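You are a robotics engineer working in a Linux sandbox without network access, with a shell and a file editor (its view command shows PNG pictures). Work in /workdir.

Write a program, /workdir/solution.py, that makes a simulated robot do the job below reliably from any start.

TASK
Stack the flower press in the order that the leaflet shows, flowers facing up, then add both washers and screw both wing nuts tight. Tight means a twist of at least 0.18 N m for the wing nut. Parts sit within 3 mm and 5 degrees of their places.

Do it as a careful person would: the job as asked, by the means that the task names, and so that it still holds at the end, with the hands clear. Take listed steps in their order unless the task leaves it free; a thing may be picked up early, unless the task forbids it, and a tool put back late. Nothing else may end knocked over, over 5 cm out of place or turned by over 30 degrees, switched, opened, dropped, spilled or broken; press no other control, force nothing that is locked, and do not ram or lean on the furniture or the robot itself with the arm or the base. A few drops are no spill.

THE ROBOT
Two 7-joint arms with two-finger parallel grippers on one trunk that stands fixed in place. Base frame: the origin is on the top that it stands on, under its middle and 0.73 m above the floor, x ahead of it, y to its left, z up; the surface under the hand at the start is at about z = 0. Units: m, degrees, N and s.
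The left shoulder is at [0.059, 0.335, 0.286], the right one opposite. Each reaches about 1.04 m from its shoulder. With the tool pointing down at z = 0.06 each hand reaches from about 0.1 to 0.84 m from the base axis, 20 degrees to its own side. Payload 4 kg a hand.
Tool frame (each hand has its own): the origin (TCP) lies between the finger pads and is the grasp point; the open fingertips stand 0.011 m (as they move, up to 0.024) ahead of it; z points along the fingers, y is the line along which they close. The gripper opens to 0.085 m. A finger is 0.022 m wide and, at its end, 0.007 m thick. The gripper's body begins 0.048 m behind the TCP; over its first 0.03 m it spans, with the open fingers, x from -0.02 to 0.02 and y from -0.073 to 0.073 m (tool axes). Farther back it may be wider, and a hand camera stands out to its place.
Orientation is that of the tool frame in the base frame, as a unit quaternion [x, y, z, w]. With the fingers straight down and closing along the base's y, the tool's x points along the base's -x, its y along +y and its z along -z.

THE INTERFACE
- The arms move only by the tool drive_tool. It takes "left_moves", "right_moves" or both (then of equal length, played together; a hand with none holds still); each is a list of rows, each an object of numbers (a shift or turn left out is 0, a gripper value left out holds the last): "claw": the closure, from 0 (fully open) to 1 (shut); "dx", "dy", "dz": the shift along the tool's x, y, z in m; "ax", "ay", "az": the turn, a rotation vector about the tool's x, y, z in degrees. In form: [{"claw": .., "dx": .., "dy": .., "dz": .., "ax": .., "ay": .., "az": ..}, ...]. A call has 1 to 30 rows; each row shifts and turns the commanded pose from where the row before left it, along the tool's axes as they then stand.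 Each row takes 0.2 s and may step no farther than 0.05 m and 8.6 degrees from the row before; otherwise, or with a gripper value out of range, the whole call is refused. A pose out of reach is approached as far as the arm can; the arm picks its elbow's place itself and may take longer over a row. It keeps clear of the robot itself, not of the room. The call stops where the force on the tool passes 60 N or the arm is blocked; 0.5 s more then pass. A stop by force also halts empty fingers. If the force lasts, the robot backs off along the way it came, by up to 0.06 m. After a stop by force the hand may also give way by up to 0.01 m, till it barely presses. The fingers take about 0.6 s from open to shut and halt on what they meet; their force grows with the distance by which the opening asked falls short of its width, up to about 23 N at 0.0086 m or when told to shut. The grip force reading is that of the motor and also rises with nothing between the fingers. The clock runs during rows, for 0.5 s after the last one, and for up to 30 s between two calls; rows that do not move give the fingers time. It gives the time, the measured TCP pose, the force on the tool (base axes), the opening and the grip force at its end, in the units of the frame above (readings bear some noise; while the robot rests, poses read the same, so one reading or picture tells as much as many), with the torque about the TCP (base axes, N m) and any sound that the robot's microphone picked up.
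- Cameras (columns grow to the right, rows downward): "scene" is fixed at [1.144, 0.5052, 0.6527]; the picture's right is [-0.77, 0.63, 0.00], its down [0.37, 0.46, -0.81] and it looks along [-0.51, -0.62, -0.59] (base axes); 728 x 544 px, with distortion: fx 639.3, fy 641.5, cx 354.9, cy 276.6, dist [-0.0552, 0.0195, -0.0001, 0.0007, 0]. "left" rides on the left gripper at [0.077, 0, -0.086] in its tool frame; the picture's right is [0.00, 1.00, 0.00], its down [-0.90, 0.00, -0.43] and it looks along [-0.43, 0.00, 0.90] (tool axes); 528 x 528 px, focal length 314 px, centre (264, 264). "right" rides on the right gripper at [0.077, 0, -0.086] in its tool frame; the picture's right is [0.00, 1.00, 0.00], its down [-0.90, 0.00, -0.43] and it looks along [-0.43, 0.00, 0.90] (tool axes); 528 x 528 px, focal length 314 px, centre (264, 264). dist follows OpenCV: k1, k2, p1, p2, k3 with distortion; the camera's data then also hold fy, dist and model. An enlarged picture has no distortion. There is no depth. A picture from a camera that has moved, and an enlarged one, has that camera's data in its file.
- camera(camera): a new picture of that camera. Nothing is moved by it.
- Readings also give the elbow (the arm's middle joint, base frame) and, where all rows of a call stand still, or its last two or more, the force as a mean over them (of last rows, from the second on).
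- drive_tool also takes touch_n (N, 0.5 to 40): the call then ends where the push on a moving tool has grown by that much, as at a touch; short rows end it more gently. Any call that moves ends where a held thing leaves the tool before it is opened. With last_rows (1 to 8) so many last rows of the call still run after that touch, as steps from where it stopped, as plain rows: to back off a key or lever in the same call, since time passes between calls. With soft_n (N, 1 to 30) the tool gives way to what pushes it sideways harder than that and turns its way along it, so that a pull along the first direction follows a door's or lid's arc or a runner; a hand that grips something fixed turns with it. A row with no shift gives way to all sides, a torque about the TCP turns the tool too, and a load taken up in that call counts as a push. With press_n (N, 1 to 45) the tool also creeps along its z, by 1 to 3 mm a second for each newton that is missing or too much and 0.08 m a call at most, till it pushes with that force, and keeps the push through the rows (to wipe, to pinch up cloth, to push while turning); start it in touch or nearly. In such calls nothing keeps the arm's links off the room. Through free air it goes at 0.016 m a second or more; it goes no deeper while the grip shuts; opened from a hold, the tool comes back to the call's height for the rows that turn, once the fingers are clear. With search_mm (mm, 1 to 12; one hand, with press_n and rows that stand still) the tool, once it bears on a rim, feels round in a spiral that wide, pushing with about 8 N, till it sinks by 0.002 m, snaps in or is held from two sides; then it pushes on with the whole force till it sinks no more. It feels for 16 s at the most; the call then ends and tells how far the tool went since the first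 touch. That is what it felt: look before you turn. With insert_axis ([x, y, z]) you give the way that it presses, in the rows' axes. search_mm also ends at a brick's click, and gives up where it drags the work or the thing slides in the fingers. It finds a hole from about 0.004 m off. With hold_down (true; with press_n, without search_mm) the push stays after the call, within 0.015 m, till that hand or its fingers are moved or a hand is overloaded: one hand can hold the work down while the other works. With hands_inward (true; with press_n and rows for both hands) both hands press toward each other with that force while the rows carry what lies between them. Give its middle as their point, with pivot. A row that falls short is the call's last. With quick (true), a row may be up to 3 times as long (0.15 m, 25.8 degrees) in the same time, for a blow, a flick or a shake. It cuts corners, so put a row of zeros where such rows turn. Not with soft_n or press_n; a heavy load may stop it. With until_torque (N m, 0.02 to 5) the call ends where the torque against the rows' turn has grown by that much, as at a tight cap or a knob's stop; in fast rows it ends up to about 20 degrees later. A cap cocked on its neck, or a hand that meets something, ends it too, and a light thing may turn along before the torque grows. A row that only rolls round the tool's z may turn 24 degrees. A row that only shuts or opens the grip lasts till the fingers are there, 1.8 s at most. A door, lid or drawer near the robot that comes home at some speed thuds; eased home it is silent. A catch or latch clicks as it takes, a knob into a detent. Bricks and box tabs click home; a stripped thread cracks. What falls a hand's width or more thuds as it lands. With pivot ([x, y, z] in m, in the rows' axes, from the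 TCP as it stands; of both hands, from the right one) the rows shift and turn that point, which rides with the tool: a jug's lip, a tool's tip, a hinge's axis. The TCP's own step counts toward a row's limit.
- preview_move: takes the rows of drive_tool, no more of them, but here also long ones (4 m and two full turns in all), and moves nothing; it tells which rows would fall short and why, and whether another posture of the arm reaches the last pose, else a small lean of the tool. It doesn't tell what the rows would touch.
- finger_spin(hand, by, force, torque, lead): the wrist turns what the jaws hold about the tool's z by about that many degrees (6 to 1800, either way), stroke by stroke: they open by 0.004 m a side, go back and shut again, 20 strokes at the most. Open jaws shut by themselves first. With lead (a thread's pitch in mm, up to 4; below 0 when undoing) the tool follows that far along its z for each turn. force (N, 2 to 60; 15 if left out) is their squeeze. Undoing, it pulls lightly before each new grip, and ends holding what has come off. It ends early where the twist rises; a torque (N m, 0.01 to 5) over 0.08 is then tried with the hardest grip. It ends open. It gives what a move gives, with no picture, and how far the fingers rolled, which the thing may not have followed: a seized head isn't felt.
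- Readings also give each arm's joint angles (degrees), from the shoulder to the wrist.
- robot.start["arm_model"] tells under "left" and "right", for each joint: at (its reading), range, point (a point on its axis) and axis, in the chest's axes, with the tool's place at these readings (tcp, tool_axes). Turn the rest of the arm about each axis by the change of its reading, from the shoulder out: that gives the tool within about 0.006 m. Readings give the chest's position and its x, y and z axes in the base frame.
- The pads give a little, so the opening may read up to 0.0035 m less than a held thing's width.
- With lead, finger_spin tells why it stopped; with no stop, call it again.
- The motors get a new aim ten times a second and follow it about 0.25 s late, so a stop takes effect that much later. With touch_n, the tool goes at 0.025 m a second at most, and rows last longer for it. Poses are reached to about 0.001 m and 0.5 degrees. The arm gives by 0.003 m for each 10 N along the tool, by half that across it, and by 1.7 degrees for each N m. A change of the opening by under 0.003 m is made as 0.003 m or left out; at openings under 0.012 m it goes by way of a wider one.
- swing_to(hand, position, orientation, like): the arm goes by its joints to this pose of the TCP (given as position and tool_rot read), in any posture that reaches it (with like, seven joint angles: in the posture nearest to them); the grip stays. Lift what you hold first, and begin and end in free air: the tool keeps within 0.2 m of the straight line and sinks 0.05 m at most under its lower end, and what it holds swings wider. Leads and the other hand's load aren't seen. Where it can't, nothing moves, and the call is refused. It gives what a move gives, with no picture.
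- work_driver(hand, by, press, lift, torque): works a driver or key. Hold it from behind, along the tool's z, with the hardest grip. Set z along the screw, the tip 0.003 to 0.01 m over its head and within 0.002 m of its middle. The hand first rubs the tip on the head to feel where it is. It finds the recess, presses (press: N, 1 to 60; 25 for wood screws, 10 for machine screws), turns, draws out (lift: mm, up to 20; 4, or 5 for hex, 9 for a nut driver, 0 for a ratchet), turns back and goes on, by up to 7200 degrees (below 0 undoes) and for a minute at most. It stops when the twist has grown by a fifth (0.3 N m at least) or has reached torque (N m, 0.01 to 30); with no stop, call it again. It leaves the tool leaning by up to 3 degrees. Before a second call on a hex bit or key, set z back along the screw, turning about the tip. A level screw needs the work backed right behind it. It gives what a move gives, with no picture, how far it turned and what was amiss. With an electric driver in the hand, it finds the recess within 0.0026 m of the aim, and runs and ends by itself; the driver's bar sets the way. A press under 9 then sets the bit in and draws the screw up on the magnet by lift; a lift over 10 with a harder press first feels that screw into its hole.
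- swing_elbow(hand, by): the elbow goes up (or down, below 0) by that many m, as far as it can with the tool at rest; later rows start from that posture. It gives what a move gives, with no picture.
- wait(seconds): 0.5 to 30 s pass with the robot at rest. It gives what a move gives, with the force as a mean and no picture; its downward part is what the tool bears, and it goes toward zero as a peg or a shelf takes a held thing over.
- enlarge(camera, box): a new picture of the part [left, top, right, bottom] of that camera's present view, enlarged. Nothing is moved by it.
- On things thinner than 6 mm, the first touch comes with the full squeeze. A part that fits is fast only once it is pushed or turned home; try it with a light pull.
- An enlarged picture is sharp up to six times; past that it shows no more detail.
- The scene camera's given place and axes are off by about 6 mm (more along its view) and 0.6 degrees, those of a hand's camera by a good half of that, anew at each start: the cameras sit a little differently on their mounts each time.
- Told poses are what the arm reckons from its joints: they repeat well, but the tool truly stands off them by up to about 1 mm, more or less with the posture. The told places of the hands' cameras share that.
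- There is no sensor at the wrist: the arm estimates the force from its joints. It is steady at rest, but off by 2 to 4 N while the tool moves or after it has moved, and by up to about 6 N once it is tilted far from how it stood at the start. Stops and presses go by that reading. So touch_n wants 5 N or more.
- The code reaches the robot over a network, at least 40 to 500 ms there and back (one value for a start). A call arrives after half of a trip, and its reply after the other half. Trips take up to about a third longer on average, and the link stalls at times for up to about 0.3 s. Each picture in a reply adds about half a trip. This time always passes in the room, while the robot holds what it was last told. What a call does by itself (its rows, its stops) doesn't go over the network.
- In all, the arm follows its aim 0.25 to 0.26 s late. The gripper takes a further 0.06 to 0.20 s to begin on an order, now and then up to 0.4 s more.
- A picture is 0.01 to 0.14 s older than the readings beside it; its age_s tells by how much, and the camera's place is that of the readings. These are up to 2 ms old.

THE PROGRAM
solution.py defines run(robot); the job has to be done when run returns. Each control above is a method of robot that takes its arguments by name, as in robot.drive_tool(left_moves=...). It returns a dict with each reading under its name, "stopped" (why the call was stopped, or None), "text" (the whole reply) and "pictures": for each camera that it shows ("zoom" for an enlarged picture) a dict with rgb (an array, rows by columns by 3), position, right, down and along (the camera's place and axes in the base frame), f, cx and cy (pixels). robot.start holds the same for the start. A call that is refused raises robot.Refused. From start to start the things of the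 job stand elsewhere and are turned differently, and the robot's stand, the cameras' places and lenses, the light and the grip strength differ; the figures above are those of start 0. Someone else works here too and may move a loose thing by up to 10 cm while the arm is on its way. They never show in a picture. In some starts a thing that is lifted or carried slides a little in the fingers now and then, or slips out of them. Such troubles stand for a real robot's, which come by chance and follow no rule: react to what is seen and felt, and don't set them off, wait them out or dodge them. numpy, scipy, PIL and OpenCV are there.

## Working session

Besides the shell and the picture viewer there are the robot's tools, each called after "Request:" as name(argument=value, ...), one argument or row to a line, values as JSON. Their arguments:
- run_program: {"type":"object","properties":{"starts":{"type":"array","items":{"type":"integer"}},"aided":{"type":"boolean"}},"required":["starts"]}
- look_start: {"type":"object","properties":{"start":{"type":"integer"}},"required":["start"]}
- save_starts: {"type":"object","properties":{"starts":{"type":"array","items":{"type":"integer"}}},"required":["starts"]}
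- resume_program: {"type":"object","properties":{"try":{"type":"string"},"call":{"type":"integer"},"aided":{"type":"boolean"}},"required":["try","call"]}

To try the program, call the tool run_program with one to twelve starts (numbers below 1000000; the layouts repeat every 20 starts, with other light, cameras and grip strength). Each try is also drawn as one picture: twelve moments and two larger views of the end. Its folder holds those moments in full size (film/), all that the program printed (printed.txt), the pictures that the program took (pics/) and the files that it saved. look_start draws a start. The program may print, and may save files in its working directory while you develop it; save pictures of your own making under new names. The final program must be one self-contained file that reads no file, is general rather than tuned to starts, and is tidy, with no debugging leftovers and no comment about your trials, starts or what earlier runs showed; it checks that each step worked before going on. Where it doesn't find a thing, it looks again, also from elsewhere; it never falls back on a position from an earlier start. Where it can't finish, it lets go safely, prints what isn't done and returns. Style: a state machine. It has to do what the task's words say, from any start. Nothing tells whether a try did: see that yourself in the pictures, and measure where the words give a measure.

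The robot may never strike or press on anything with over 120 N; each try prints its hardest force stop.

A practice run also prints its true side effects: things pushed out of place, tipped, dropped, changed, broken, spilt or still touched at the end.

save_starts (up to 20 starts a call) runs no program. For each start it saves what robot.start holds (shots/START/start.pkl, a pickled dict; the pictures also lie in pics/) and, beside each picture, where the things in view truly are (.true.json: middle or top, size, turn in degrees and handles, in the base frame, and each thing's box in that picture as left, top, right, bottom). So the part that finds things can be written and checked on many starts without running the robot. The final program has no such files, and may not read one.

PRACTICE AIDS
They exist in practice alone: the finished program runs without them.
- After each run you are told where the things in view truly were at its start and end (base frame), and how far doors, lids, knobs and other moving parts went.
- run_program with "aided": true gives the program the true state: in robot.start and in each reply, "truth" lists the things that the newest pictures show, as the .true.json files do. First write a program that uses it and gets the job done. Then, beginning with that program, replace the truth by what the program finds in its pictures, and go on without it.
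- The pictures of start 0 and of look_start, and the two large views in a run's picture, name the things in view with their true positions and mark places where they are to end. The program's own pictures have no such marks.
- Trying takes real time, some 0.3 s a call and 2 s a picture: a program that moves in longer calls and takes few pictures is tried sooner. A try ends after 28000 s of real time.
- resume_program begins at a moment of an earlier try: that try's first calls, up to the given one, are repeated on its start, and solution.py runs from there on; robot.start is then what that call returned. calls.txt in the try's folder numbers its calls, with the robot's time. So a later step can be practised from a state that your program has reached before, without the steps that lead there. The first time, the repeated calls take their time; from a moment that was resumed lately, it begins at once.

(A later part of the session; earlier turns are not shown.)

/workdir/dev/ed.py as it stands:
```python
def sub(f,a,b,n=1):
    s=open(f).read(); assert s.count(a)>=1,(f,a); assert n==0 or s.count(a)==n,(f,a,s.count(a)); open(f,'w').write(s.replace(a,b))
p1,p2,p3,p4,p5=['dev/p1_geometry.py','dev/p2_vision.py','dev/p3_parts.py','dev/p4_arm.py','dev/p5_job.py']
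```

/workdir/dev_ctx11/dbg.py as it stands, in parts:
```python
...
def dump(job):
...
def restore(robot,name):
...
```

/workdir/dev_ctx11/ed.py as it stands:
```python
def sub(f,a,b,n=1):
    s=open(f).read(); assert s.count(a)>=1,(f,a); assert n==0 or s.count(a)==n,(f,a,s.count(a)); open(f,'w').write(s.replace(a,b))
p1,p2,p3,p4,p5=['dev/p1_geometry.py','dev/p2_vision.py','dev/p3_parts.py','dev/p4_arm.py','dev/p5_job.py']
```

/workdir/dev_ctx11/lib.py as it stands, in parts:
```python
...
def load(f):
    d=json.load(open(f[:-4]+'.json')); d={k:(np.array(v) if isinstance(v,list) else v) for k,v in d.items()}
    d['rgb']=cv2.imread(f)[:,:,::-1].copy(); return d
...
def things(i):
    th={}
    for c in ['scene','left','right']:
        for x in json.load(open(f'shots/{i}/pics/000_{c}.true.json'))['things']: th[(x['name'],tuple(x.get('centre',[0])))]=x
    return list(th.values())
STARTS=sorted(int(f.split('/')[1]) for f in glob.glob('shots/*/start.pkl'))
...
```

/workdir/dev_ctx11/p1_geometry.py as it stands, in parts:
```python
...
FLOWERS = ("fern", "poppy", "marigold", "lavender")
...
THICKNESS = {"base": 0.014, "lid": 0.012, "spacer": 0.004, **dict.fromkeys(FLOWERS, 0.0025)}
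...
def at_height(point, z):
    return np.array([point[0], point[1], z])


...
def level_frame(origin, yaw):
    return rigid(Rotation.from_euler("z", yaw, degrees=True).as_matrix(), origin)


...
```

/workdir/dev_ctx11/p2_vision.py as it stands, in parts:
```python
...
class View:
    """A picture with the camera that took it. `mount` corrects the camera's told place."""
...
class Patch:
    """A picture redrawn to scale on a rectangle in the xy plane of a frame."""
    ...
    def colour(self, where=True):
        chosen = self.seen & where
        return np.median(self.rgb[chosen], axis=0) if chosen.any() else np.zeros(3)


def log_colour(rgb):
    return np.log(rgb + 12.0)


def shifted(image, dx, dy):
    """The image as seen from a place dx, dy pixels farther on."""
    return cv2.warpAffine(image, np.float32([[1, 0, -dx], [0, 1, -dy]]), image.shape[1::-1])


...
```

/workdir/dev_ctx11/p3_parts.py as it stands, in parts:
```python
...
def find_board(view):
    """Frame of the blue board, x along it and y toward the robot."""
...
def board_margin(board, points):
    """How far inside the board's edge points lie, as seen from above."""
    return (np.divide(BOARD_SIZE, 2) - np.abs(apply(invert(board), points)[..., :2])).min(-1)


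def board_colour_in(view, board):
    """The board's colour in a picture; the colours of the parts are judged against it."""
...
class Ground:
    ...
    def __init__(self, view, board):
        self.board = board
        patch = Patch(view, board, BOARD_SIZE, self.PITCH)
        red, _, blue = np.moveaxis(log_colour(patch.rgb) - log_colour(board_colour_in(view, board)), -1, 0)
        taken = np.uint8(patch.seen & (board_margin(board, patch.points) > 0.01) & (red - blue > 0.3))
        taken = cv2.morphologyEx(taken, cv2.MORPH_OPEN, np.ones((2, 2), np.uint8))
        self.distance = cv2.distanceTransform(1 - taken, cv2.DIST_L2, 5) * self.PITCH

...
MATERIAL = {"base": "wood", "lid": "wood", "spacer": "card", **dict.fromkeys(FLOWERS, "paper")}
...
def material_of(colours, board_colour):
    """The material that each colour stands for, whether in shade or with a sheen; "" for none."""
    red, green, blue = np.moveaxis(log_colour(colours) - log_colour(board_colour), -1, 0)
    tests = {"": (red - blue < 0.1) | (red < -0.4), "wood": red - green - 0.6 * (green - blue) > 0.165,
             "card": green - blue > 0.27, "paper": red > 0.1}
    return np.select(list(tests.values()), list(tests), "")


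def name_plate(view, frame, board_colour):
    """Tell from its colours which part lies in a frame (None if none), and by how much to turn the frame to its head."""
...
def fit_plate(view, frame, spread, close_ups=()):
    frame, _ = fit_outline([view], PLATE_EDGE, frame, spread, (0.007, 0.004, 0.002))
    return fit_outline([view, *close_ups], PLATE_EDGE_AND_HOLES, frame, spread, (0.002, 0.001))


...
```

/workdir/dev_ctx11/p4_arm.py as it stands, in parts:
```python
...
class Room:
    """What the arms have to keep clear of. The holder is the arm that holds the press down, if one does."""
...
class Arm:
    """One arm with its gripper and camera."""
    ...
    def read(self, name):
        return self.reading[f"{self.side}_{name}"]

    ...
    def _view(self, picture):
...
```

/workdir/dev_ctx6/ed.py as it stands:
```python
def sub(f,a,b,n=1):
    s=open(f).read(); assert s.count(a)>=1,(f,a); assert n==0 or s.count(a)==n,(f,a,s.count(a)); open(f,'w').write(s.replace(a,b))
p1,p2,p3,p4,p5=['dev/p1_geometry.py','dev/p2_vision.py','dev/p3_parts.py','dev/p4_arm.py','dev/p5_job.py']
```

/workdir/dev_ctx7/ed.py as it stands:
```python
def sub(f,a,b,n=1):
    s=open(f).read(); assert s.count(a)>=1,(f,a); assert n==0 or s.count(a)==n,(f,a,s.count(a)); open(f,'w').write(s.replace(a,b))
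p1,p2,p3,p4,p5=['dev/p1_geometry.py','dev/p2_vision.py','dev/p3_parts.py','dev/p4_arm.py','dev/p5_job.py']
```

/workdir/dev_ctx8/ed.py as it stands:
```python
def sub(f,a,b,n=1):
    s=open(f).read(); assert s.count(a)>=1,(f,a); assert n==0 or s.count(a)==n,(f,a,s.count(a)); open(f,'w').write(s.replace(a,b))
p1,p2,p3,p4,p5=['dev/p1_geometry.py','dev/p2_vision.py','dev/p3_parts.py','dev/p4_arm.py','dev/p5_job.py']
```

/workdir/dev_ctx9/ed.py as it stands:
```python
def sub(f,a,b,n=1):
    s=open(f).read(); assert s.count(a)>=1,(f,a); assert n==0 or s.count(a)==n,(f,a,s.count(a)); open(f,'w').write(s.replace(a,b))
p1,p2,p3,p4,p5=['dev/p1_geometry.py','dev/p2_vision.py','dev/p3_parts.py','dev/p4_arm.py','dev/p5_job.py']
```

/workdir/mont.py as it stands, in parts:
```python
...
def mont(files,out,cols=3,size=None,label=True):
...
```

View /tmp/m1.png

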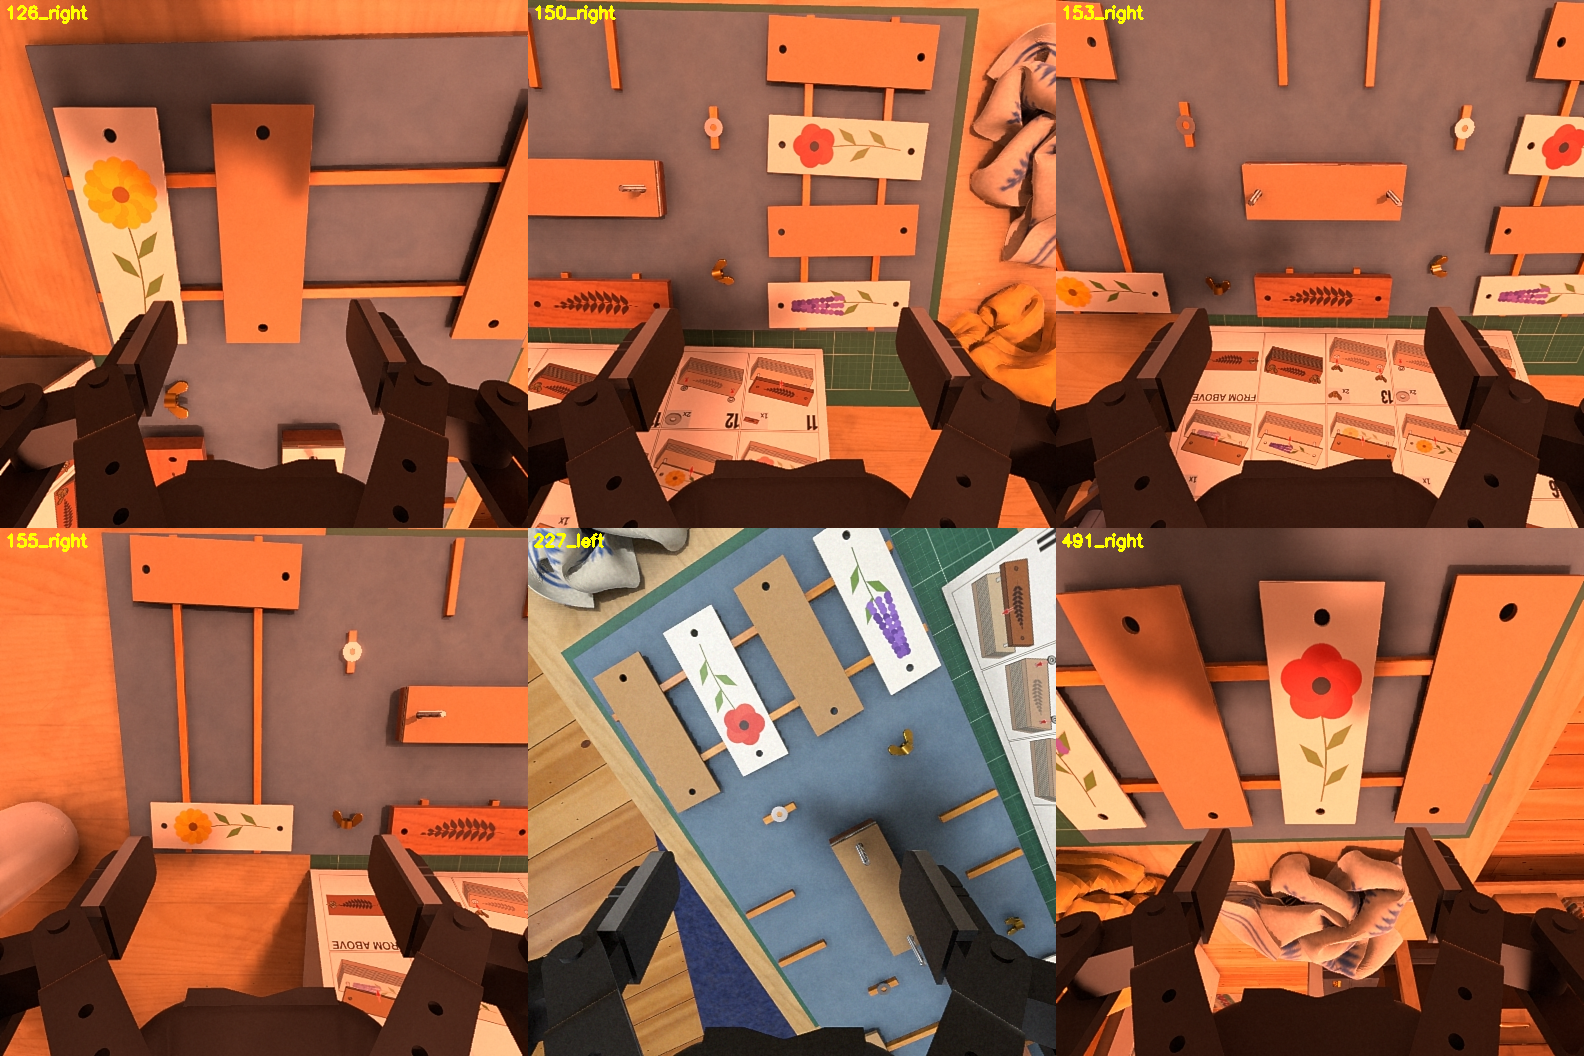

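```bash
cd /workdir; ls shots | sort -n | tr '\n' ' '; cat > /tmp/c1.py <<'EOF'
exec(open('/workdir/dev/lib.py').read())
job=restore(type('R',(),{})(),'runs/039_start135/job122.pkl')
arm=job.arms[1]; arm.reading['right_gripper_width']=0.085
for n in ('150','491','153'):
    v=arm._view(load(f'runs/039_start135/pics/{n}_right.png')); bc=board_colour_in(v,job.room.board)
    print(n,'board',bc)
    for name,c,y in (('poppy',(0.732,-0.072,0.0175),133),('lav',(0.613,-0.193,0.0175),136),('spacer',(0.674,-0.133,0.019),136),('lid',(0.422,-0.002,0.027),135)):
        f=level_frame(c,y); whole=Patch(v,f,(0.152,0.048),0.001)
        margin = whole.seen & ((np.abs(whole.y) > 0.019) | (np.abs(whole.x) > 0.056))
        if margin.sum()<100: continue
        g=whole.colour(margin); print('  ',name,g,(log_colour(g)-log_colour(bc)),material_of(g,bc),name_plate(v,f,bc),Counter(material_of(whole.rgb[margin],bc).tolist()))
EOF
python3 /tmp/c1.py
```

```text
0 1 2 3 4 5 6 7 8 9 10 11 12 14 15 16 17 18 19 20 21 22 23 33 36 40 1002 150 board [148.8714 101.6596  85.7197]
   poppy [254.5968 200.2786 141.9658] [0.5051 0.6247 0.4546]  (None, 0.0) Counter({'': 2976, 'paper': 73, 'wood': 23, 'card': 18})
   lav [254.4462 191.213  133.8159] [0.5046 0.581  0.4002] paper (None, 0.0) Counter({'': 1242, 'paper': 1194, 'card': 10, 'wood': 2})
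   spacer [254.4987 123.4591  61.7889] [ 0.5048  0.1755 -0.2809] card ('spacer', 0.0) Counter({'card': 3048, '': 31, 'wood': 11})
   lid [236.1917  82.6766  33.4999] [ 0.4336 -0.1827 -0.7644] wood ('lid', 0.0) Counter({'wood': 2086, '': 7})
491 board [156.1598 105.7224  88.5138]
   poppy [254.1775 206.7354 145.7585] [0.4592 0.6195 0.4508]  (None, 0.0) Counter({'': 1761, 'paper': 1269, 'wood': 50, 'card': 10})
   lav [254.5699 205.5408 144.4935] [0.4607 0.6141 0.4427]  (None, 0.0) Counter({'': 1417, 'paper': 10, 'card': 7})
   spacer [253.8326 126.2913  62.2363] [ 0.458  0.161 -0.303] card ('spacer', 0.0) Counter({'card': 2871, '': 63, 'wood': 11})
153 board [147.6877 100.7028  85.2259]
   poppy [254.4924 201.1457 142.2512] [0.5121 0.6372 0.4615]  (None, 0.0) Counter({'': 1331, 'paper': 45, 'wood': 31, 'card': 7})
   lav [254.4781 199.1349 140.3878] [0.5121 0.6277 0.4494]  (None, 0.0) Counter({'': 1972, 'paper': 58, 'card': 7, 'wood': 1})
   spacer [254.4296 124.4057  62.7601] [ 0.5119  0.1909 -0.2628] card (None, 0.0) Counter({'card': 1673, '': 17, 'wood': 8})
   lid [235.8578  83.7215  34.9215] [ 0.4396 -0.1633 -0.7286] wood ('lid', 0.0) Counter({'wood': 3072, '': 18})
```

Request:
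save_starts(
  starts=[200,201,202,203,204,205,206,207,208,209,210,211,212,213,214,215,216,217,218,219],
)

```text
shots/200: start.pkl, pics/000_scene.true.json, pics/000_right.true.json, pics/000_left.true.json
shots/201: start.pkl, pics/000_scene.true.json, pics/000_right.true.json, pics/000_left.true.json
shots/202: start.pkl, pics/000_scene.true.json, pics/000_right.true.json, pics/000_left.true.json
shots/203: start.pkl, pics/000_scene.true.json, pics/000_right.true.json, pics/000_left.true.json
shots/204: start.pkl, pics/000_scene.true.json, pics/000_right.true.json, pics/000_left.true.json
shots/205: start.pkl, pics/000_scene.true.json, pics/000_right.true.json, pics/000_left.true.json
shots/206: start.pkl, pics/000_scene.true.json, pics/000_right.true.json, pics/000_left.true.json
shots/207: start.pkl, pics/000_scene.true.json, pics/000_right.true.json, pics/000_left.true.json
shots/208: start.pkl, pics/000_scene.true.json, pics/000_right.true.json, pics/000_left.true.json
shots/209: start.pkl, pics/000_scene.true.json, pics/000_right.true.json, pics/000_left.true.json
shots/210: start.pkl, pics/000_scene.true.json, pics/000_right.true.json, pics/000_left.true.json
shots/211: start.pkl, pics/000_scene.true.json, pics/000_right.true.json, pics/000_left.true.json
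shots/212: start.pkl, pics/000_scene.true.json, pics/000_right.true.json, pics/000_left.true.json
start 213: the simulator could not run this start; take another
shots/214: start.pkl, pics/000_scene.true.json, pics/000_right.true.json, pics/000_left.true.json
shots/215: start.pkl, pics/000_scene.true.json, pics/000_right.true.json, pics/000_left.true.json
shots/216: start.pkl, pics/000_scene.true.json, pics/000_right.true.json, pics/000_left.true.json
shots/217: start.pkl, pics/000_scene.true.json, pics/000_right.true.json, pics/000_left.true.json
shots/218: start.pkl, pics/000_scene.true.json, pics/000_right.true.json, pics/000_left.true.json
shots/219: start.pkl, pics/000_scene.true.json, pics/000_right.true.json, pics/000_left.true.json
```

Request:
save_starts(
  starts=[220,221,222,223,224,225,226,227,228,229,230,231,232,233,234,235,236,237,238,239],
)

```text
shots/220: start.pkl, pics/000_scene.true.json, pics/000_right.true.json, pics/000_left.true.json
shots/221: start.pkl, pics/000_scene.true.json, pics/000_right.true.json, pics/000_left.true.json
shots/222: start.pkl, pics/000_scene.true.json, pics/000_right.true.json, pics/000_left.true.json
shots/223: start.pkl, pics/000_scene.true.json, pics/000_right.true.json, pics/000_left.true.json
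shots/224: start.pkl, pics/000_scene.true.json, pics/000_right.true.json, pics/000_left.true.json
shots/225: start.pkl, pics/000_scene.true.json, pics/000_right.true.json, pics/000_left.true.json
shots/226: start.pkl, pics/000_scene.true.json, pics/000_right.true.json, pics/000_left.true.json
shots/227: start.pkl, pics/000_scene.true.json, pics/000_right.true.json, pics/000_left.true.json
shots/228: start.pkl, pics/000_scene.true.json, pics/000_right.true.json, pics/000_left.true.json
shots/229: start.pkl, pics/000_scene.true.json, pics/000_right.true.json, pics/000_left.true.json
shots/230: start.pkl, pics/000_scene.true.json, pics/000_right.true.json, pics/000_left.true.json
shots/231: start.pkl, pics/000_scene.true.json, pics/000_right.true.json, pics/000_left.true.json
shots/232: start.pkl, pics/000_scene.true.json, pics/000_right.true.json, pics/000_left.true.json
shots/233: start.pkl, pics/000_scene.true.json, pics/000_right.true.json, pics/000_left.true.json
shots/234: start.pkl, pics/000_scene.true.json, pics/000_right.true.json, pics/000_left.true.json
shots/235: start.pkl, pics/000_scene.true.json, pics/000_right.true.json, pics/000_left.true.json
shots/236: start.pkl, pics/000_scene.true.json, pics/000_right.true.json, pics/000_left.true.json
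shots/237: start.pkl, pics/000_scene.true.json, pics/000_right.true.json, pics/000_left.true.json
shots/238: start.pkl, pics/000_scene.true.json, pics/000_right.true.json, pics/000_left.true.json
shots/239: start.pkl, pics/000_scene.true.json, pics/000_right.true.json, pics/000_left.true.json
```

Request:
save_starts(
  starts=[240,241,242,243,244,245,246,247,248,249,250,251,252,253,254,255,256,257,258,259],
)

```text
shots/240: start.pkl, pics/000_scene.true.json, pics/000_right.true.json, pics/000_left.true.json
shots/241: start.pkl, pics/000_scene.true.json, pics/000_right.true.json, pics/000_left.true.json
shots/242: start.pkl, pics/000_scene.true.json, pics/000_right.true.json, pics/000_left.true.json
shots/243: start.pkl, pics/000_scene.true.json, pics/000_right.true.json, pics/000_left.true.json
shots/244: start.pkl, pics/000_scene.true.json, pics/000_right.true.json, pics/000_left.true.json
shots/245: start.pkl, pics/000_scene.true.json, pics/000_right.true.json, pics/000_left.true.json
shots/246: start.pkl, pics/000_scene.true.json, pics/000_right.true.json, pics/000_left.true.json
shots/247: start.pkl, pics/000_scene.true.json, pics/000_right.true.json, pics/000_left.true.json
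shots/248: start.pkl, pics/000_scene.true.json, pics/000_right.true.json, pics/000_left.true.json
shots/249: start.pkl, pics/000_scene.true.json, pics/000_right.true.json, pics/000_left.true.json
shots/250: start.pkl, pics/000_scene.true.json, pics/000_right.true.json, pics/000_left.true.json
shots/251: start.pkl, pics/000_scene.true.json, pics/000_right.true.json, pics/000_left.true.json
shots/252: start.pkl, pics/000_scene.true.json, pics/000_right.true.json, pics/000_left.true.json
start 253: the simulator could not run this start; take another
shots/254: start.pkl, pics/000_scene.true.json, pics/000_right.true.json, pics/000_left.true.json
shots/255: start.pkl, pics/000_scene.true.json, pics/000_right.true.json, pics/000_left.true.json
shots/256: start.pkl, pics/000_scene.true.json, pics/000_right.true.json, pics/000_left.true.json
shots/257: start.pkl, pics/000_scene.true.json, pics/000_right.true.json, pics/000_left.true.json
shots/258: start.pkl, pics/000_scene.true.json, pics/000_right.true.json, pics/000_left.true.json
shots/259: start.pkl, pics/000_scene.true.json, pics/000_right.true.json, pics/000_left.true.json
```

Request:
save_starts(
  starts=[260,261,262,263,264,265,266,267,268,269,270,271,272,273,274,275,276,277,278,279],
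)

```text
shots/260: start.pkl, pics/000_scene.true.json, pics/000_right.true.json, pics/000_left.true.json
shots/261: start.pkl, pics/000_scene.true.json, pics/000_right.true.json, pics/000_left.true.json
shots/262: start.pkl, pics/000_scene.true.json, pics/000_right.true.json, pics/000_left.true.json
shots/263: start.pkl, pics/000_scene.true.json, pics/000_right.true.json, pics/000_left.true.json
shots/264: start.pkl, pics/000_scene.true.json, pics/000_right.true.json, pics/000_left.true.json
shots/265: start.pkl, pics/000_scene.true.json, pics/000_right.true.json, pics/000_left.true.json
shots/266: start.pkl, pics/000_scene.true.json, pics/000_right.true.json, pics/000_left.true.json
shots/267: start.pkl, pics/000_scene.true.json, pics/000_right.true.json, pics/000_left.true.json
shots/268: start.pkl, pics/000_scene.true.json, pics/000_right.true.json, pics/000_left.true.json
shots/269: start.pkl, pics/000_scene.true.json, pics/000_right.true.json, pics/000_left.true.json
shots/270: start.pkl, pics/000_scene.true.json, pics/000_right.true.json, pics/000_left.true.json
shots/271: start.pkl, pics/000_scene.true.json, pics/000_right.true.json, pics/000_left.true.json
shots/272: start.pkl, pics/000_scene.true.json, pics/000_right.true.json, pics/000_left.true.json
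shots/273: start.pkl, pics/000_scene.true.json, pics/000_right.true.json, pics/000_left.true.json
shots/274: start.pkl, pics/000_scene.true.json, pics/000_right.true.json, pics/000_left.true.json
shots/275: start.pkl, pics/000_scene.true.json, pics/000_right.true.json, pics/000_left.true.json
shots/276: start.pkl, pics/000_scene.true.json, pics/000_right.true.json, pics/000_left.true.json
shots/277: start.pkl, pics/000_scene.true.json, pics/000_right.true.json, pics/000_left.true.json
shots/278: start.pkl, pics/000_scene.true.json, pics/000_right.true.json, pics/000_left.true.json
shots/279: start.pkl, pics/000_scene.true.json, pics/000_right.true.json, pics/000_left.true.json
```

Request:
save_starts(
  starts=[135,281,282,283,284,285,286,287,288,289,290,291,292,293,294,295,296,297,298,299],
)

```text
shots/135: start.pkl, pics/000_scene.true.json, pics/000_right.true.json, pics/000_left.true.json
shots/281: start.pkl, pics/000_scene.true.json, pics/000_right.true.json, pics/000_left.true.json
shots/282: start.pkl, pics/000_scene.true.json, pics/000_right.true.json, pics/000_left.true.json
shots/283: start.pkl, pics/000_scene.true.json, pics/000_right.true.json, pics/000_left.true.json
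shots/284: start.pkl, pics/000_scene.true.json, pics/000_right.true.json, pics/000_left.true.json
shots/285: start.pkl, pics/000_scene.true.json, pics/000_right.true.json, pics/000_left.true.json
shots/286: start.pkl, pics/000_scene.true.json, pics/000_right.true.json, pics/000_left.true.json
shots/287: start.pkl, pics/000_scene.true.json, pics/000_right.true.json, pics/000_left.true.json
shots/288: start.pkl, pics/000_scene.true.json, pics/000_right.true.json, pics/000_left.true.json
shots/289: start.pkl, pics/000_scene.true.json, pics/000_right.true.json, pics/000_left.true.json
shots/290: start.pkl, pics/000_scene.true.json, pics/000_right.true.json, pics/000_left.true.json
shots/291: start.pkl, pics/000_scene.true.json, pics/000_right.true.json, pics/000_left.true.json
shots/292: start.pkl, pics/000_scene.true.json, pics/000_right.true.json, pics/000_left.true.json
shots/293: start.pkl, pics/000_scene.true.json, pics/000_right.true.json, pics/000_left.true.json
shots/294: start.pkl, pics/000_scene.true.json, pics/000_right.true.json, pics/000_left.true.json
shots/295: start.pkl, pics/000_scene.true.json, pics/000_right.true.json, pics/000_left.true.json
shots/296: start.pkl, pics/000_scene.true.json, pics/000_right.true.json, pics/000_left.true.json
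shots/297: start.pkl, pics/000_scene.true.json, pics/000_right.true.json, pics/000_left.true.json
shots/298: start.pkl, pics/000_scene.true.json, pics/000_right.true.json, pics/000_left.true.json
shots/299: start.pkl, pics/000_scene.true.json, pics/000_right.true.json, pics/000_left.true.json
```

```bash
cd /workdir; python3 -c "
import json;d=json.load(open('shots/135/pics/000_right.true.json'));print(d.keys());[print(t) for t in d['things'][:14]]" | cut -c1-330; cat > /tmp/c2.py <<'EOF'
exec(open('/workdir/dev/lib.py').read())
KN={'cardboard spacer':'spacer','press lid':'lid','press base':'base',**{f+' blotter':f for f in FLOWERS}}
rows=[]
for s in STARTS:
    class R: start=pickle.load(open(f'shots/{s}/start.pkl','rb'))
    T=things(s); base=[t for t in T if t['name']=='press base']
    sv=View(R.start['pictures']['scene'])
    try: board=find_board(sv)
    except Setback as e: print(s,'scene',e); continue
    room=Room(); room.board=board
    for side in ('left','right'):
        arm=Arm(R,side,room); v=arm._view(R.start['pictures'][side])
        try: bc=board_colour_in(v,board)
        except Setback: continue
        for t in json.load(open(f'shots/{s}/pics/000_{side}.true.json'))['things']:
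            if t['name'] not in KN or 'centre' not in t: continue
            k=KN[t['name']]; z=0.022 if k=='base' else t['foot_top_z'][0]+THICKNESS[k]
            f=level_frame(at_height(t['centre'],z),t['yaw'])
            if Patch(v,f,(0.16,0.055),0.002).seen.mean()<0.85: continue
            f,sup=fit_plate(v,f,(0.01,0.01,0.015,0.08,0.1,0.05))
            rows.append(dict(s=s,side=side,k=k,f=f,sup=sup,bc=bc,board=board))
pickle.dump(rows,open('/tmp/plates.pkl','wb')); print(len(rows))
EOF
time python3 /tmp/c2.py
```

```text
dict_keys(['time_s', 'things'])
{'name': 'press base', 'centre': [0.513, 0.088, 0.041], 'size': [0.16, 0.055, 0.066], 'yaw': 135.0, 'tilt': 0, 'foot_top_z': [0.008, 0.074], 'box': [259, 239, 381, 355]}
{'name': 'cardboard spacer', 'centre': [0.794, -0.012, 0.017], 'size': [0.16, 0.055, 0.004], 'yaw': 133.0, 'tilt': 0, 'foot_top_z': [0.015, 0.019], 'box': [202, 407, 292, 462]}
{'name': 'fern blotter', 'centre': [0.352, 0.309, 0.016], 'size': [0.16, 0.055, 0.002], 'yaw': 136.0, 'tilt': 0, 'foot_top_z': [0.015, 0.018], 'box': [453, 140, 528, 233]}
{'name': 'cardboard spacer', 'centre': [0.292, 0.249, 0.017], 'size': [0.16, 0.055, 0.004], 'yaw': 134.0, 'tilt': 0, 'foot_top_z': [0.015, 0.019], 'box': [410, 39, 528, 181]}
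{'name': 'poppy blotter', 'centre': [0.734, -0.072, 0.016], 'size': [0.16, 0.055, 0.002], 'yaw': 133.0, 'tilt': 0, 'foot_top_z': [0.015, 0.018], 'box': [162, 379, 255, 445]}
{'name': 'cardboard spacer', 'centre': [0.674, -0.133, 0.017], 'size': [0.16, 0.055, 0.004], 'yaw': 136.0, 'tilt': 0, 'foot_top_z': [0.015, 0.019], 'box': [130, 347, 212, 423]}
{'name': 'marigold blotter', 'centre': [0.232, 0.189, 0.016], 'size': [0.16, 0.055, 0.002], 'yaw': 134.0, 'tilt': 0, 'foot_top_z': [0.015, 0.018], 'box': [360, 0, 524, 121]}
{'name': 'cardboard spacer', 'centre': [0.412, 0.369, 0.017], 'size': [0.16, 0.055, 0.004], 'yaw': 133.0, 'tilt': 0, 'foot_top_z': [0.015, 0.019], 'box': [489, 220, 528, 277]}
{'name': 'lavender blotter', 'centre': [0.613, -0.193, 0.016], 'size': [0.16, 0.055, 0.002], 'yaw': 136.0, 'tilt': 0, 'foot_top_z': [0.015, 0.018], 'box': [154, 327, 165, 342]}
{'name': 'cardboard spacer', 'centre': [0.603, 0.179, 0.017], 'size': [0.16, 0.055, 0.004], 'yaw': 134.0, 'tilt': 0, 'foot_top_z': [0.015, 0.019], 'box': [321, 304, 436, 389]}
{'name': 'press lid', 'centre': [0.422, -0.002, 0.021], 'size': [0.16, 0.055, 0.012], 'yaw': 135.0, 'tilt': 0, 'foot_top_z': [0.015, 0.027], 'box': [183, 162, 313, 290]}
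{'name': 'washer', 'centre': [0.651, 0.035, 0.016], 'size': [0.018, 0.018, 0.002], 'yaw': 135.0, 'tilt': 0, 'foot_top_z': [0.015, 0.017], 'box': [269, 370, 281, 379]}
{'name': 'washer', 'centre': [0.46, 0.226, 0.016], 'size': [0.018, 0.018, 0.002], 'yaw': 135.0, 'tilt': 0, 'foot_top_z': [0.015, 0.017], 'box': [424, 250, 440, 264]}
{'name': 'wing nut', 'centre': [0.546, -0.072, 0.015], 'size': [0.034, 0.014, 0.019], 'yaw': 60.0, 'tilt': 90, 'foot_top_z': [0.008, 0.022], 'box': [183, 308, 207, 326]}
927
real	1m11.595s
user	1m43.071s
sys	0m6.858s
```

```bash
cd /workdir; cat > /tmp/c3.py <<'EOF'
exec(open('/workdir/dev/lib.py').read())
rows=pickle.load(open('/tmp/plates.pkl','rb')); cache={}
def view(s,side):
    if (s,side) not in cache:
        class R: start=pickle.load(open(f'shots/{s}/start.pkl','rb'))
        cache.clear(); cache[s,side]=Arm(R,side,Room())._view(R.start['pictures'][side])
    return cache[s,side]
bad=0; D=[]
for r in rows:
    v=view(r['s'],r['side']); bc=board_colour_in(v,r['board'])
    whole=Patch(v,r['f'],(0.152,0.048),0.001); margin = whole.seen & ((np.abs(whole.y) > 0.019) | (np.abs(whole.x) > 0.056))
    g=whole.colour(margin); k,turn=name_plate(v,r['f'],bc)
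    D.append((r['s'],r['side'],r['k'],g,bc,k))
    if k!=r['k']:
        bad+=1; print(r['s'],r['side'],r['k'],'->',k,'sup %.2f'%r['sup'],'g',g.round(),'board',bc.round(),(log_colour(g)-log_colour(bc)).round(2),dict(Counter(material_of(whole.rgb[margin],bc).tolist())))
print(bad,len(rows)); pickle.dump(D,open('/tmp/D.pkl','wb'))
EOF
python3 /tmp/c3.py; cat > /tmp/c4.py <<'EOF'
exec(open('/workdir/dev/lib.py').read())
D=pickle.load(open('/tmp/D.pkl','rb'))
im=np.full((600,1500,3),255,np.uint8)
col={'wood':(0,0,200),'card':(0,160,0),'paper':(200,0,0)}
for s,side,k,g,bc,_ in D:
    r,gr,b=log_colour(g)-log_colour(bc); c=col[MATERIAL[k]]; clip=g.max()>250
    for j,(x,y) in enumerate(((r-gr,gr-b),(gr,gr-b),(b,r-gr))):
        cv2.circle(im,(int(500*j+150+(300 if j==0 else 220)*x+(100 if j==2 else 0)),int(480-400*y)),3,c,1 if clip else -1)
for j in range(3):
    cv2.line(im,(500*j+150+(100 if j==2 else 0),0),(500*j+150+(100 if j==2 else 0),600),(0,0,0)); 
for y in (0,.25,.5,.75,1): cv2.line(im,(0,int(480-400*y)),(1500,int(480-400*y)),(180,180,180))
cv2.imwrite('/tmp/sc.png',im)
B={(s,side):bc for s,side,k,g,bc,_ in D}
L=np.array([log_colour(b) for b in B.values()]); K=list(B)
for name,v in (('r-b',L[:,0]-L[:,2]),('g-(r+b)/2',L[:,1]-(L[:,0]+L[:,2])/2),('lum',L[:,1])):
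    o=np.argsort(v); print(name,np.percentile(v,[0,5,25,50,75,95,100]).round(2),[K[i] for i in o[:4]],[K[i] for i in o[-4:]])
EOF
python3 /tmp/c4.py
```

```text
16 right lid -> base sup 0.73 g [160. 103.  61.] board [ 97. 118. 127.] [ 0.46 -0.12 -0.65] {'wood': 3077, '': 13}
18 right lavender -> None sup 0.59 g [163. 120.  99.] board [102. 120. 133.] [ 0.43 -0.   -0.27] {'wood': 1365, 'paper': 1428, '': 5, 'card': 20}
22 right lavender -> base sup 0.46 g [192. 127.  91.] board [114. 135. 156.] [ 0.49 -0.06 -0.48] {'paper': 822, 'wood': 1616, '': 189}
202 right lavender -> lid sup 0.54 g [220. 153. 116.] board [126. 149. 168.] [ 0.52  0.02 -0.34] {'paper': 894, 'wood': 2143, '': 49, 'card': 4}
222 right lavender -> lid sup 0.64 g [153. 104.  75.] board [115. 130. 143.] [ 0.27 -0.21 -0.57] {'paper': 922, 'wood': 2078, '': 90}
228 right poppy -> None sup 0.38 g [199. 126. 142.] board [100. 123. 147.] [ 0.63  0.02 -0.03] {'': 1096, 'wood': 621, 'card': 134, 'paper': 1239}
236 right lid -> base sup 0.78 g [195. 113.  66.] board [117. 127. 134.] [ 0.47 -0.11 -0.63] {'wood': 3088, '': 2}
238 right lavender -> base sup 0.49 g [187. 131.  95.] board [116. 135. 146.] [ 0.44 -0.03 -0.39] {'': 9, 'paper': 805, 'wood': 1329, 'card': 14}
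241 right lavender -> None sup 0.97 g [249. 252. 241.] board [185. 164. 196.] [0.28 0.41 0.2 ] {'': 2140, 'paper': 141, 'card': 13}
242 right lavender -> lid sup 0.54 g [150.  99.  63.] board [104. 131. 150.] [ 0.34 -0.25 -0.77] {'paper': 906, 'card': 11, 'wood': 2152, '': 21}
262 right lavender -> lid sup 0.42 g [187. 122.  84.] board [120. 137. 152.] [ 0.41 -0.11 -0.53] {'wood': 2455, '': 43, 'paper': 591, 'card': 1}
298 right lavender -> lid sup 0.41 g [136.  88.  60.] board [ 90. 104. 110.] [ 0.38 -0.15 -0.53] {'wood': 1379, 'paper': 546, 'card': 10, '': 34}
1002 right lavender -> lid sup 0.61 g [181. 122.  90.] board [111. 132. 153.] [ 0.45 -0.07 -0.48] {'paper': 540, 'wood': 2517, '': 9}
13 927
r-b [-0.5  -0.34 -0.27 -0.23 -0.19 -0.13  0.5 ] [(259, 'left'), (1002, 'left'), (299, 'left'), (220, 'left')] [(274, 'left'), (241, 'right'), (203, 'right'), (135, 'right')]
g-(r+b)/2 [-0.14  0.    0.01  0.02  0.03  0.04  0.07] [(241, 'right'), (135, 'right'), (243, 'left'), (250, 'right')] [(16, 'right'), (277, 'left'), (277, 'right'), (259, 'left')]
lum [4.39 4.65 4.82 4.92 5.   5.15 5.35] [(247, 'right'), (248, 'right'), (205, 'right'), (250, 'right')] [(272, 'left'), (10, 'left'), (208, 'left'), (36, 'left')]
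```

View /tmp/sc.png

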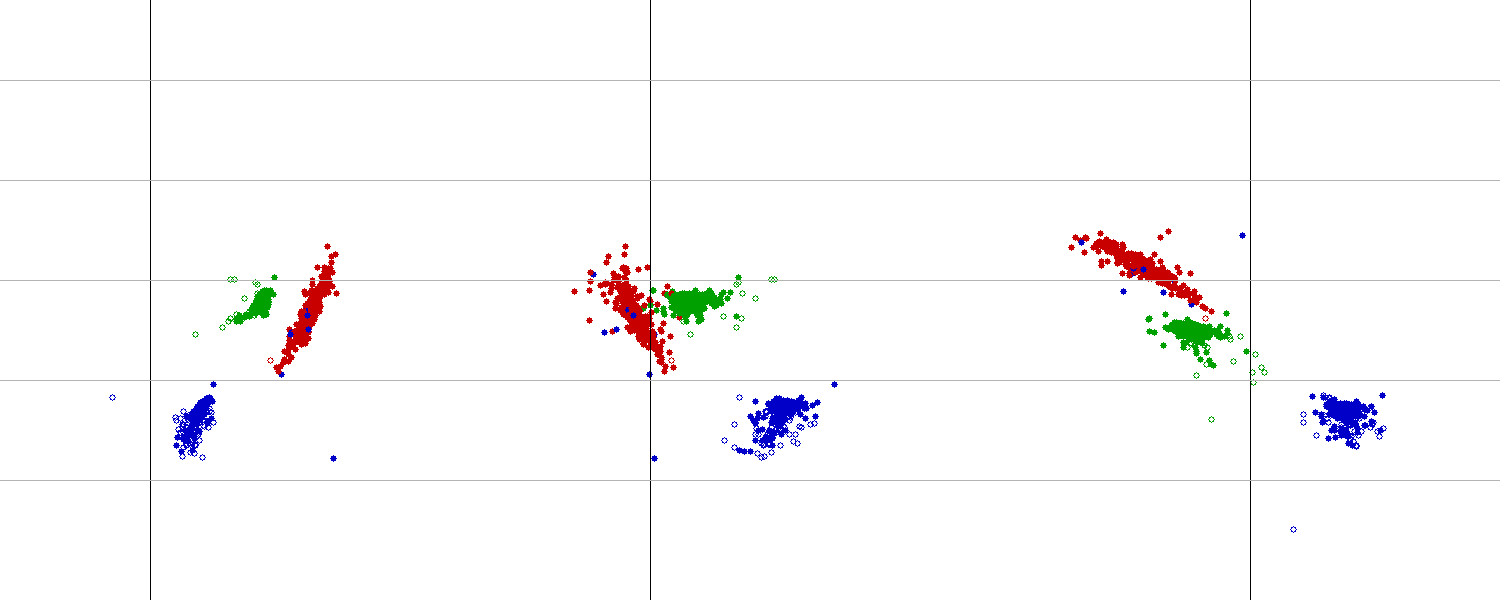

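```bash
cd /workdir; cat > /tmp/c5.py <<'EOF'
exec(open('/workdir/dev/lib.py').read())
S=[]
for s in STARTS:
    for side in ('left','right','scene'):
        im=cv2.imread(f'shots/{s}/pics/000_{side}.png').astype(np.float32); g=im.mean(2)
        hp=g-cv2.GaussianBlur(g,(0,0),1.0); mid=cv2.GaussianBlur(g,(0,0),1.0)-cv2.GaussianBlur(g,(0,0),3.0)
        S.append((s,side,np.median(abs(hp)),np.percentile(abs(hp),99)/np.percentile(abs(mid),99),g.mean(),(im.max(2)>250).mean(),np.log(im[...,2].mean()/im[...,0].mean())))
H=[x for x in S if x[1]!='scene']; pick=[]
for j,name in ((2,'noise'),(3,'sharp'),(4,'mean'),(5,'clip'),(6,'cast')):
    o=sorted(H,key=lambda x:x[j]); print(name,np.percentile([x[j] for x in H],[0,2,10,50,90,98,100]).round(2),[x[:2] for x in o[:3]],[x[:2] for x in o[-3:]])
    pick+={'noise':o[-2:],'sharp':o[:2],'mean':o[:2],'clip':o[-2:],'cast':o[:1]+o[-3:]}[name]
ims=[]
for x in pick:
    im=cv2.imread(f'shots/{x[0]}/pics/000_{x[1]}.png'); cv2.putText(im,f'{x[0]} {x[1]}',(5,25),0,0.8,(0,255,255),2); ims.append(im)
mont(ims,'/tmp/m1.png',4,420)
EOF
python3 /tmp/c5.py
```

```text
noise [0.59 0.63 0.71 1.   1.51 1.69 1.9 ] [(240, 'left'), (215, 'right'), (227, 'right')] [(252, 'right'), (212, 'right'), (1, 'right')]
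sharp [0.41 0.44 0.51 0.8  1.26 1.55 1.8 ] [(289, 'right'), (256, 'right'), (238, 'right')] [(15, 'left'), (4, 'left'), (292, 'left')]
mean [ 87.    96.53 104.67 119.13 134.76 143.71 159.57] [(205, 'right'), (247, 'right'), (297, 'right')] [(8, 'left'), (239, 'left'), (208, 'left')]
clip [0.   0.   0.   0.02 0.14 0.3  0.43] [(2, 'left'), (16, 'right'), (200, 'right')] [(270, 'left'), (8, 'left'), (239, 'left')]
cast [0.06 0.11 0.19 0.3  0.44 0.6  0.94] [(259, 'left'), (220, 'right'), (223, 'right')] [(249, 'right'), (235, 'right'), (135, 'right')]
```

View /tmp/m1.png

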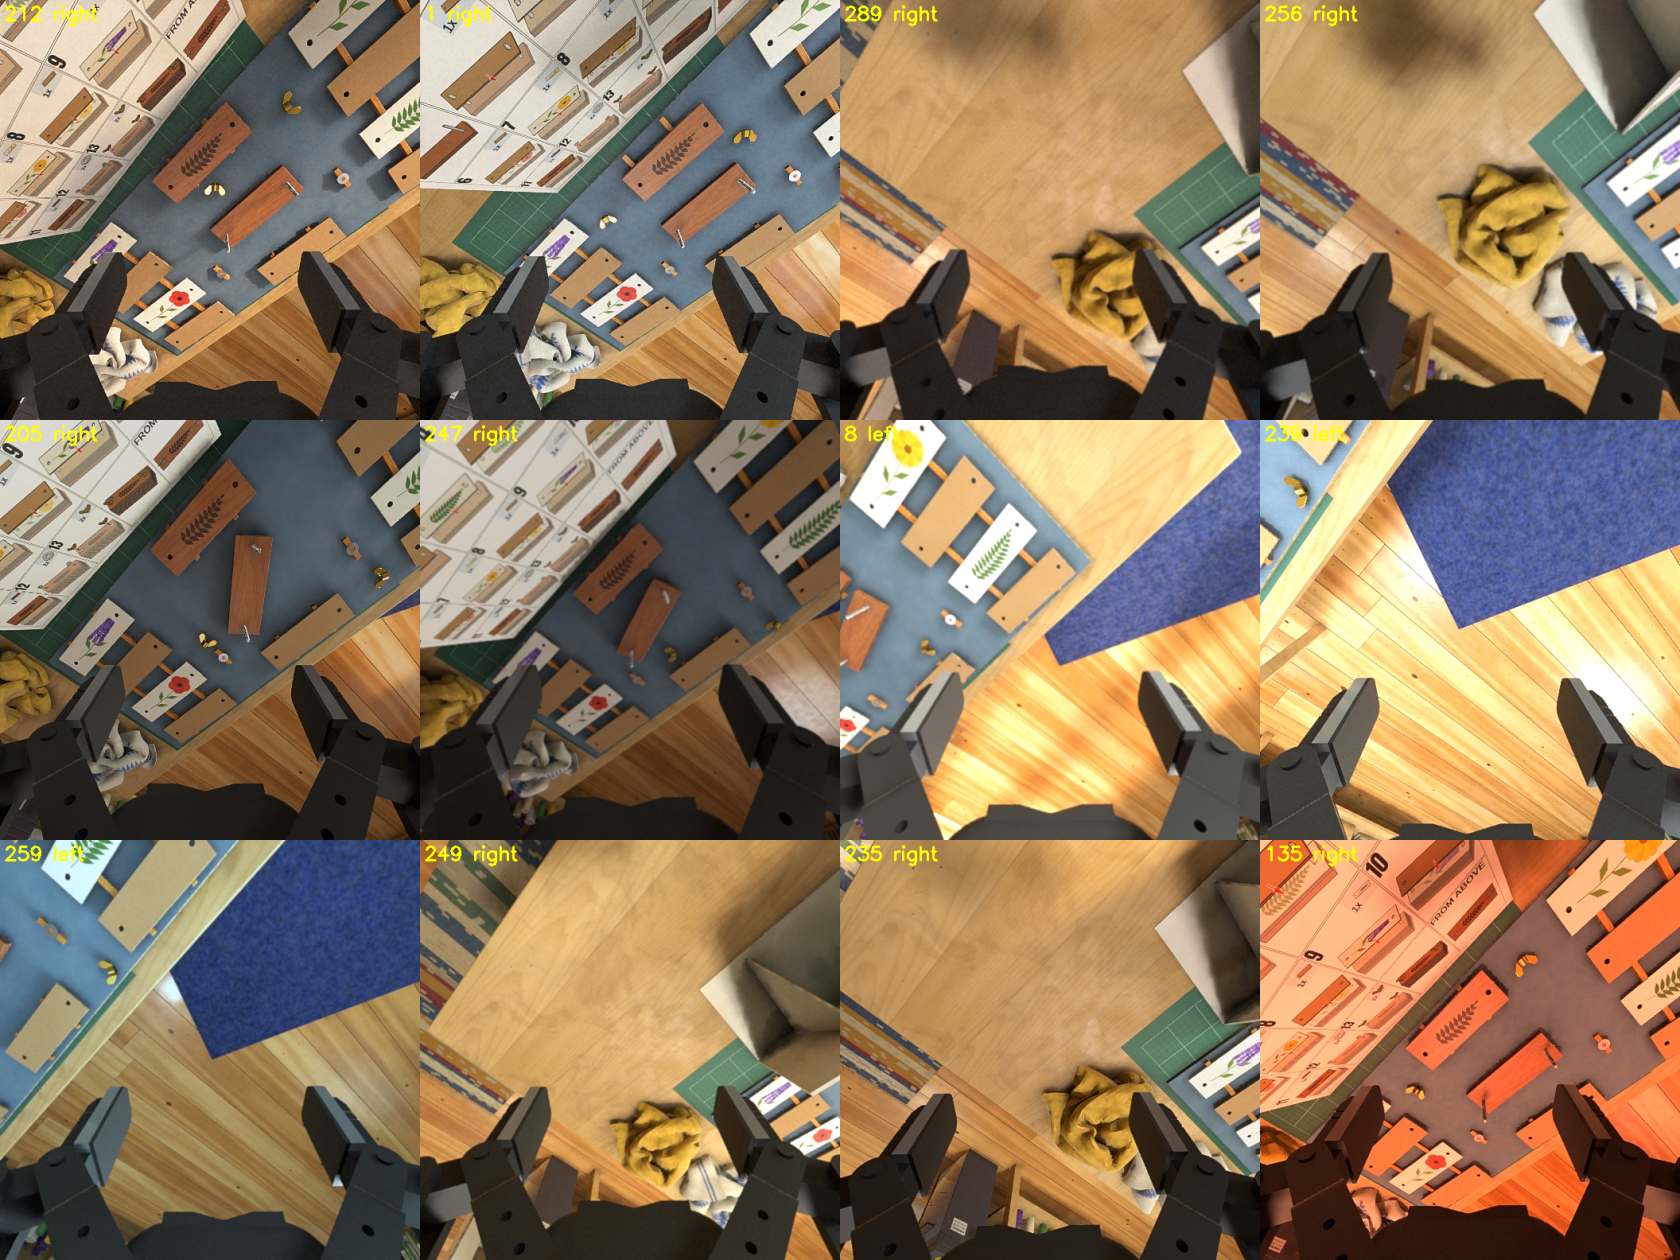

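```bash
cd /workdir; cat > /tmp/ed1.py <<'EOF'
exec(open('dev/ed.py').read())
sub(p3,'''    tests = {"": (red - blue < 0.1) | (red < -0.4), "wood"''','''    tests = {"": (red - blue < 0.1) & ~is_burnt_out(colours) | (red < -0.4), "wood"''')
sub(p3,'''        taken = np.uint8(patch.seen & (board_margin(board, patch.points) > 0.01) & (red - blue > 0.3))
''','''        unlike = (red - blue > 0.3) | is_burnt_out(patch.rgb) & (red > 0.2)
        taken = np.uint8(patch.seen & (board_margin(board, patch.points) > 0.01) & unlike)
''')
sub(p2,'''def shifted(image''','''def is_burnt_out(rgb):
    """Whether red is at the end of its range, so that the tint cannot be trusted."""
    return rgb[..., 0] > 243


def shifted(image''')
EOF
python3 /tmp/ed1.py; python3 /tmp/c1.py; python3 /tmp/c3.py | cut -c1-100
```

```text
150 board [148.8714 101.6596  85.7197]
   poppy [254.5968 200.2786 141.9658] [0.5051 0.6247 0.4546] paper ('poppy', 0.0) Counter({'paper': 2960, '': 89, 'wood': 23, 'card': 18})
   lav [254.4462 191.213  133.8159] [0.5046 0.581  0.4002] paper ('lavender', 0.0) Counter({'paper': 2407, '': 29, 'card': 10, 'wood': 2})
   spacer [254.4987 123.4591  61.7889] [ 0.5048  0.1755 -0.2809] card ('spacer', 0.0) Counter({'card': 3048, '': 31, 'wood': 11})
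   lid [236.1917  82.6766  33.4999] [ 0.4336 -0.1827 -0.7644] wood ('lid', 0.0) Counter({'wood': 2086, '': 7})
491 board [156.1598 105.7224  88.5138]
   poppy [254.1775 206.7354 145.7585] [0.4592 0.6195 0.4508] paper ('poppy', 0.0) Counter({'paper': 2934, '': 96, 'wood': 50, 'card': 10})
   lav [254.5699 205.5408 144.4935] [0.4607 0.6141 0.4427] paper (None, 0.0) Counter({'paper': 1377, '': 50, 'card': 7})
   spacer [253.8326 126.2913  62.2363] [ 0.458  0.161 -0.303] card ('spacer', 0.0) Counter({'card': 2871, '': 63, 'wood': 11})
153 board [147.6877 100.7028  85.2259]
   poppy [254.4924 201.1457 142.2512] [0.5121 0.6372 0.4615] paper (None, 0.0) Counter({'paper': 1330, '': 46, 'wood': 31, 'card': 7})
   lav [254.4781 199.1349 140.3878] [0.5121 0.6277 0.4494] paper ('lavender', 0.0) Counter({'paper': 1899, '': 131, 'card': 7, 'wood': 1})
   spacer [254.4296 124.4057  62.7601] [ 0.5119  0.1909 -0.2628] card (None, 0.0) Counter({'card': 1673, '': 17, 'wood': 8})
   lid [235.8578  83.7215  34.9215] [ 0.4396 -0.1633 -0.7286] wood ('lid', 0.0) Counter({'wood': 3072, '': 18})
16 right lid -> base sup 0.73 g [160. 103.  61.] board [ 97. 118. 127.] [ 0.46 -0.12 -0.65] {'wood':
18 right lavender -> None sup 0.59 g [163. 120.  99.] board [102. 120. 133.] [ 0.43 -0.   -0.27] {'w
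22 right lavender -> base sup 0.46 g [192. 127.  91.] board [114. 135. 156.] [ 0.49 -0.06 -0.48] {'p
202 right lavender -> lid sup 0.54 g [220. 153. 116.] board [126. 149. 168.] [ 0.52  0.02 -0.34] {'p
222 right lavender -> lid sup 0.64 g [153. 104.  75.] board [115. 130. 143.] [ 0.27 -0.21 -0.57] {'p
228 right poppy -> None sup 0.38 g [199. 126. 142.] board [100. 123. 147.] [ 0.63  0.02 -0.03] {'': 
236 right lid -> base sup 0.78 g [195. 113.  66.] board [117. 127. 134.] [ 0.47 -0.11 -0.63] {'wood'
238 right lavender -> base sup 0.49 g [187. 131.  95.] board [116. 135. 146.] [ 0.44 -0.03 -0.39] {'
242 right lavender -> lid sup 0.54 g [150.  99.  63.] board [104. 131. 150.] [ 0.34 -0.25 -0.77] {'p
262 right lavender -> lid sup 0.42 g [187. 122.  84.] board [120. 137. 152.] [ 0.41 -0.11 -0.53] {'w
298 right lavender -> lid sup 0.41 g [136.  88.  60.] board [ 90. 104. 110.] [ 0.38 -0.15 -0.53] {'w
1002 right lavender -> lid sup 0.61 g [181. 122.  90.] board [111. 132. 153.] [ 0.45 -0.07 -0.48] {'
12 927
```

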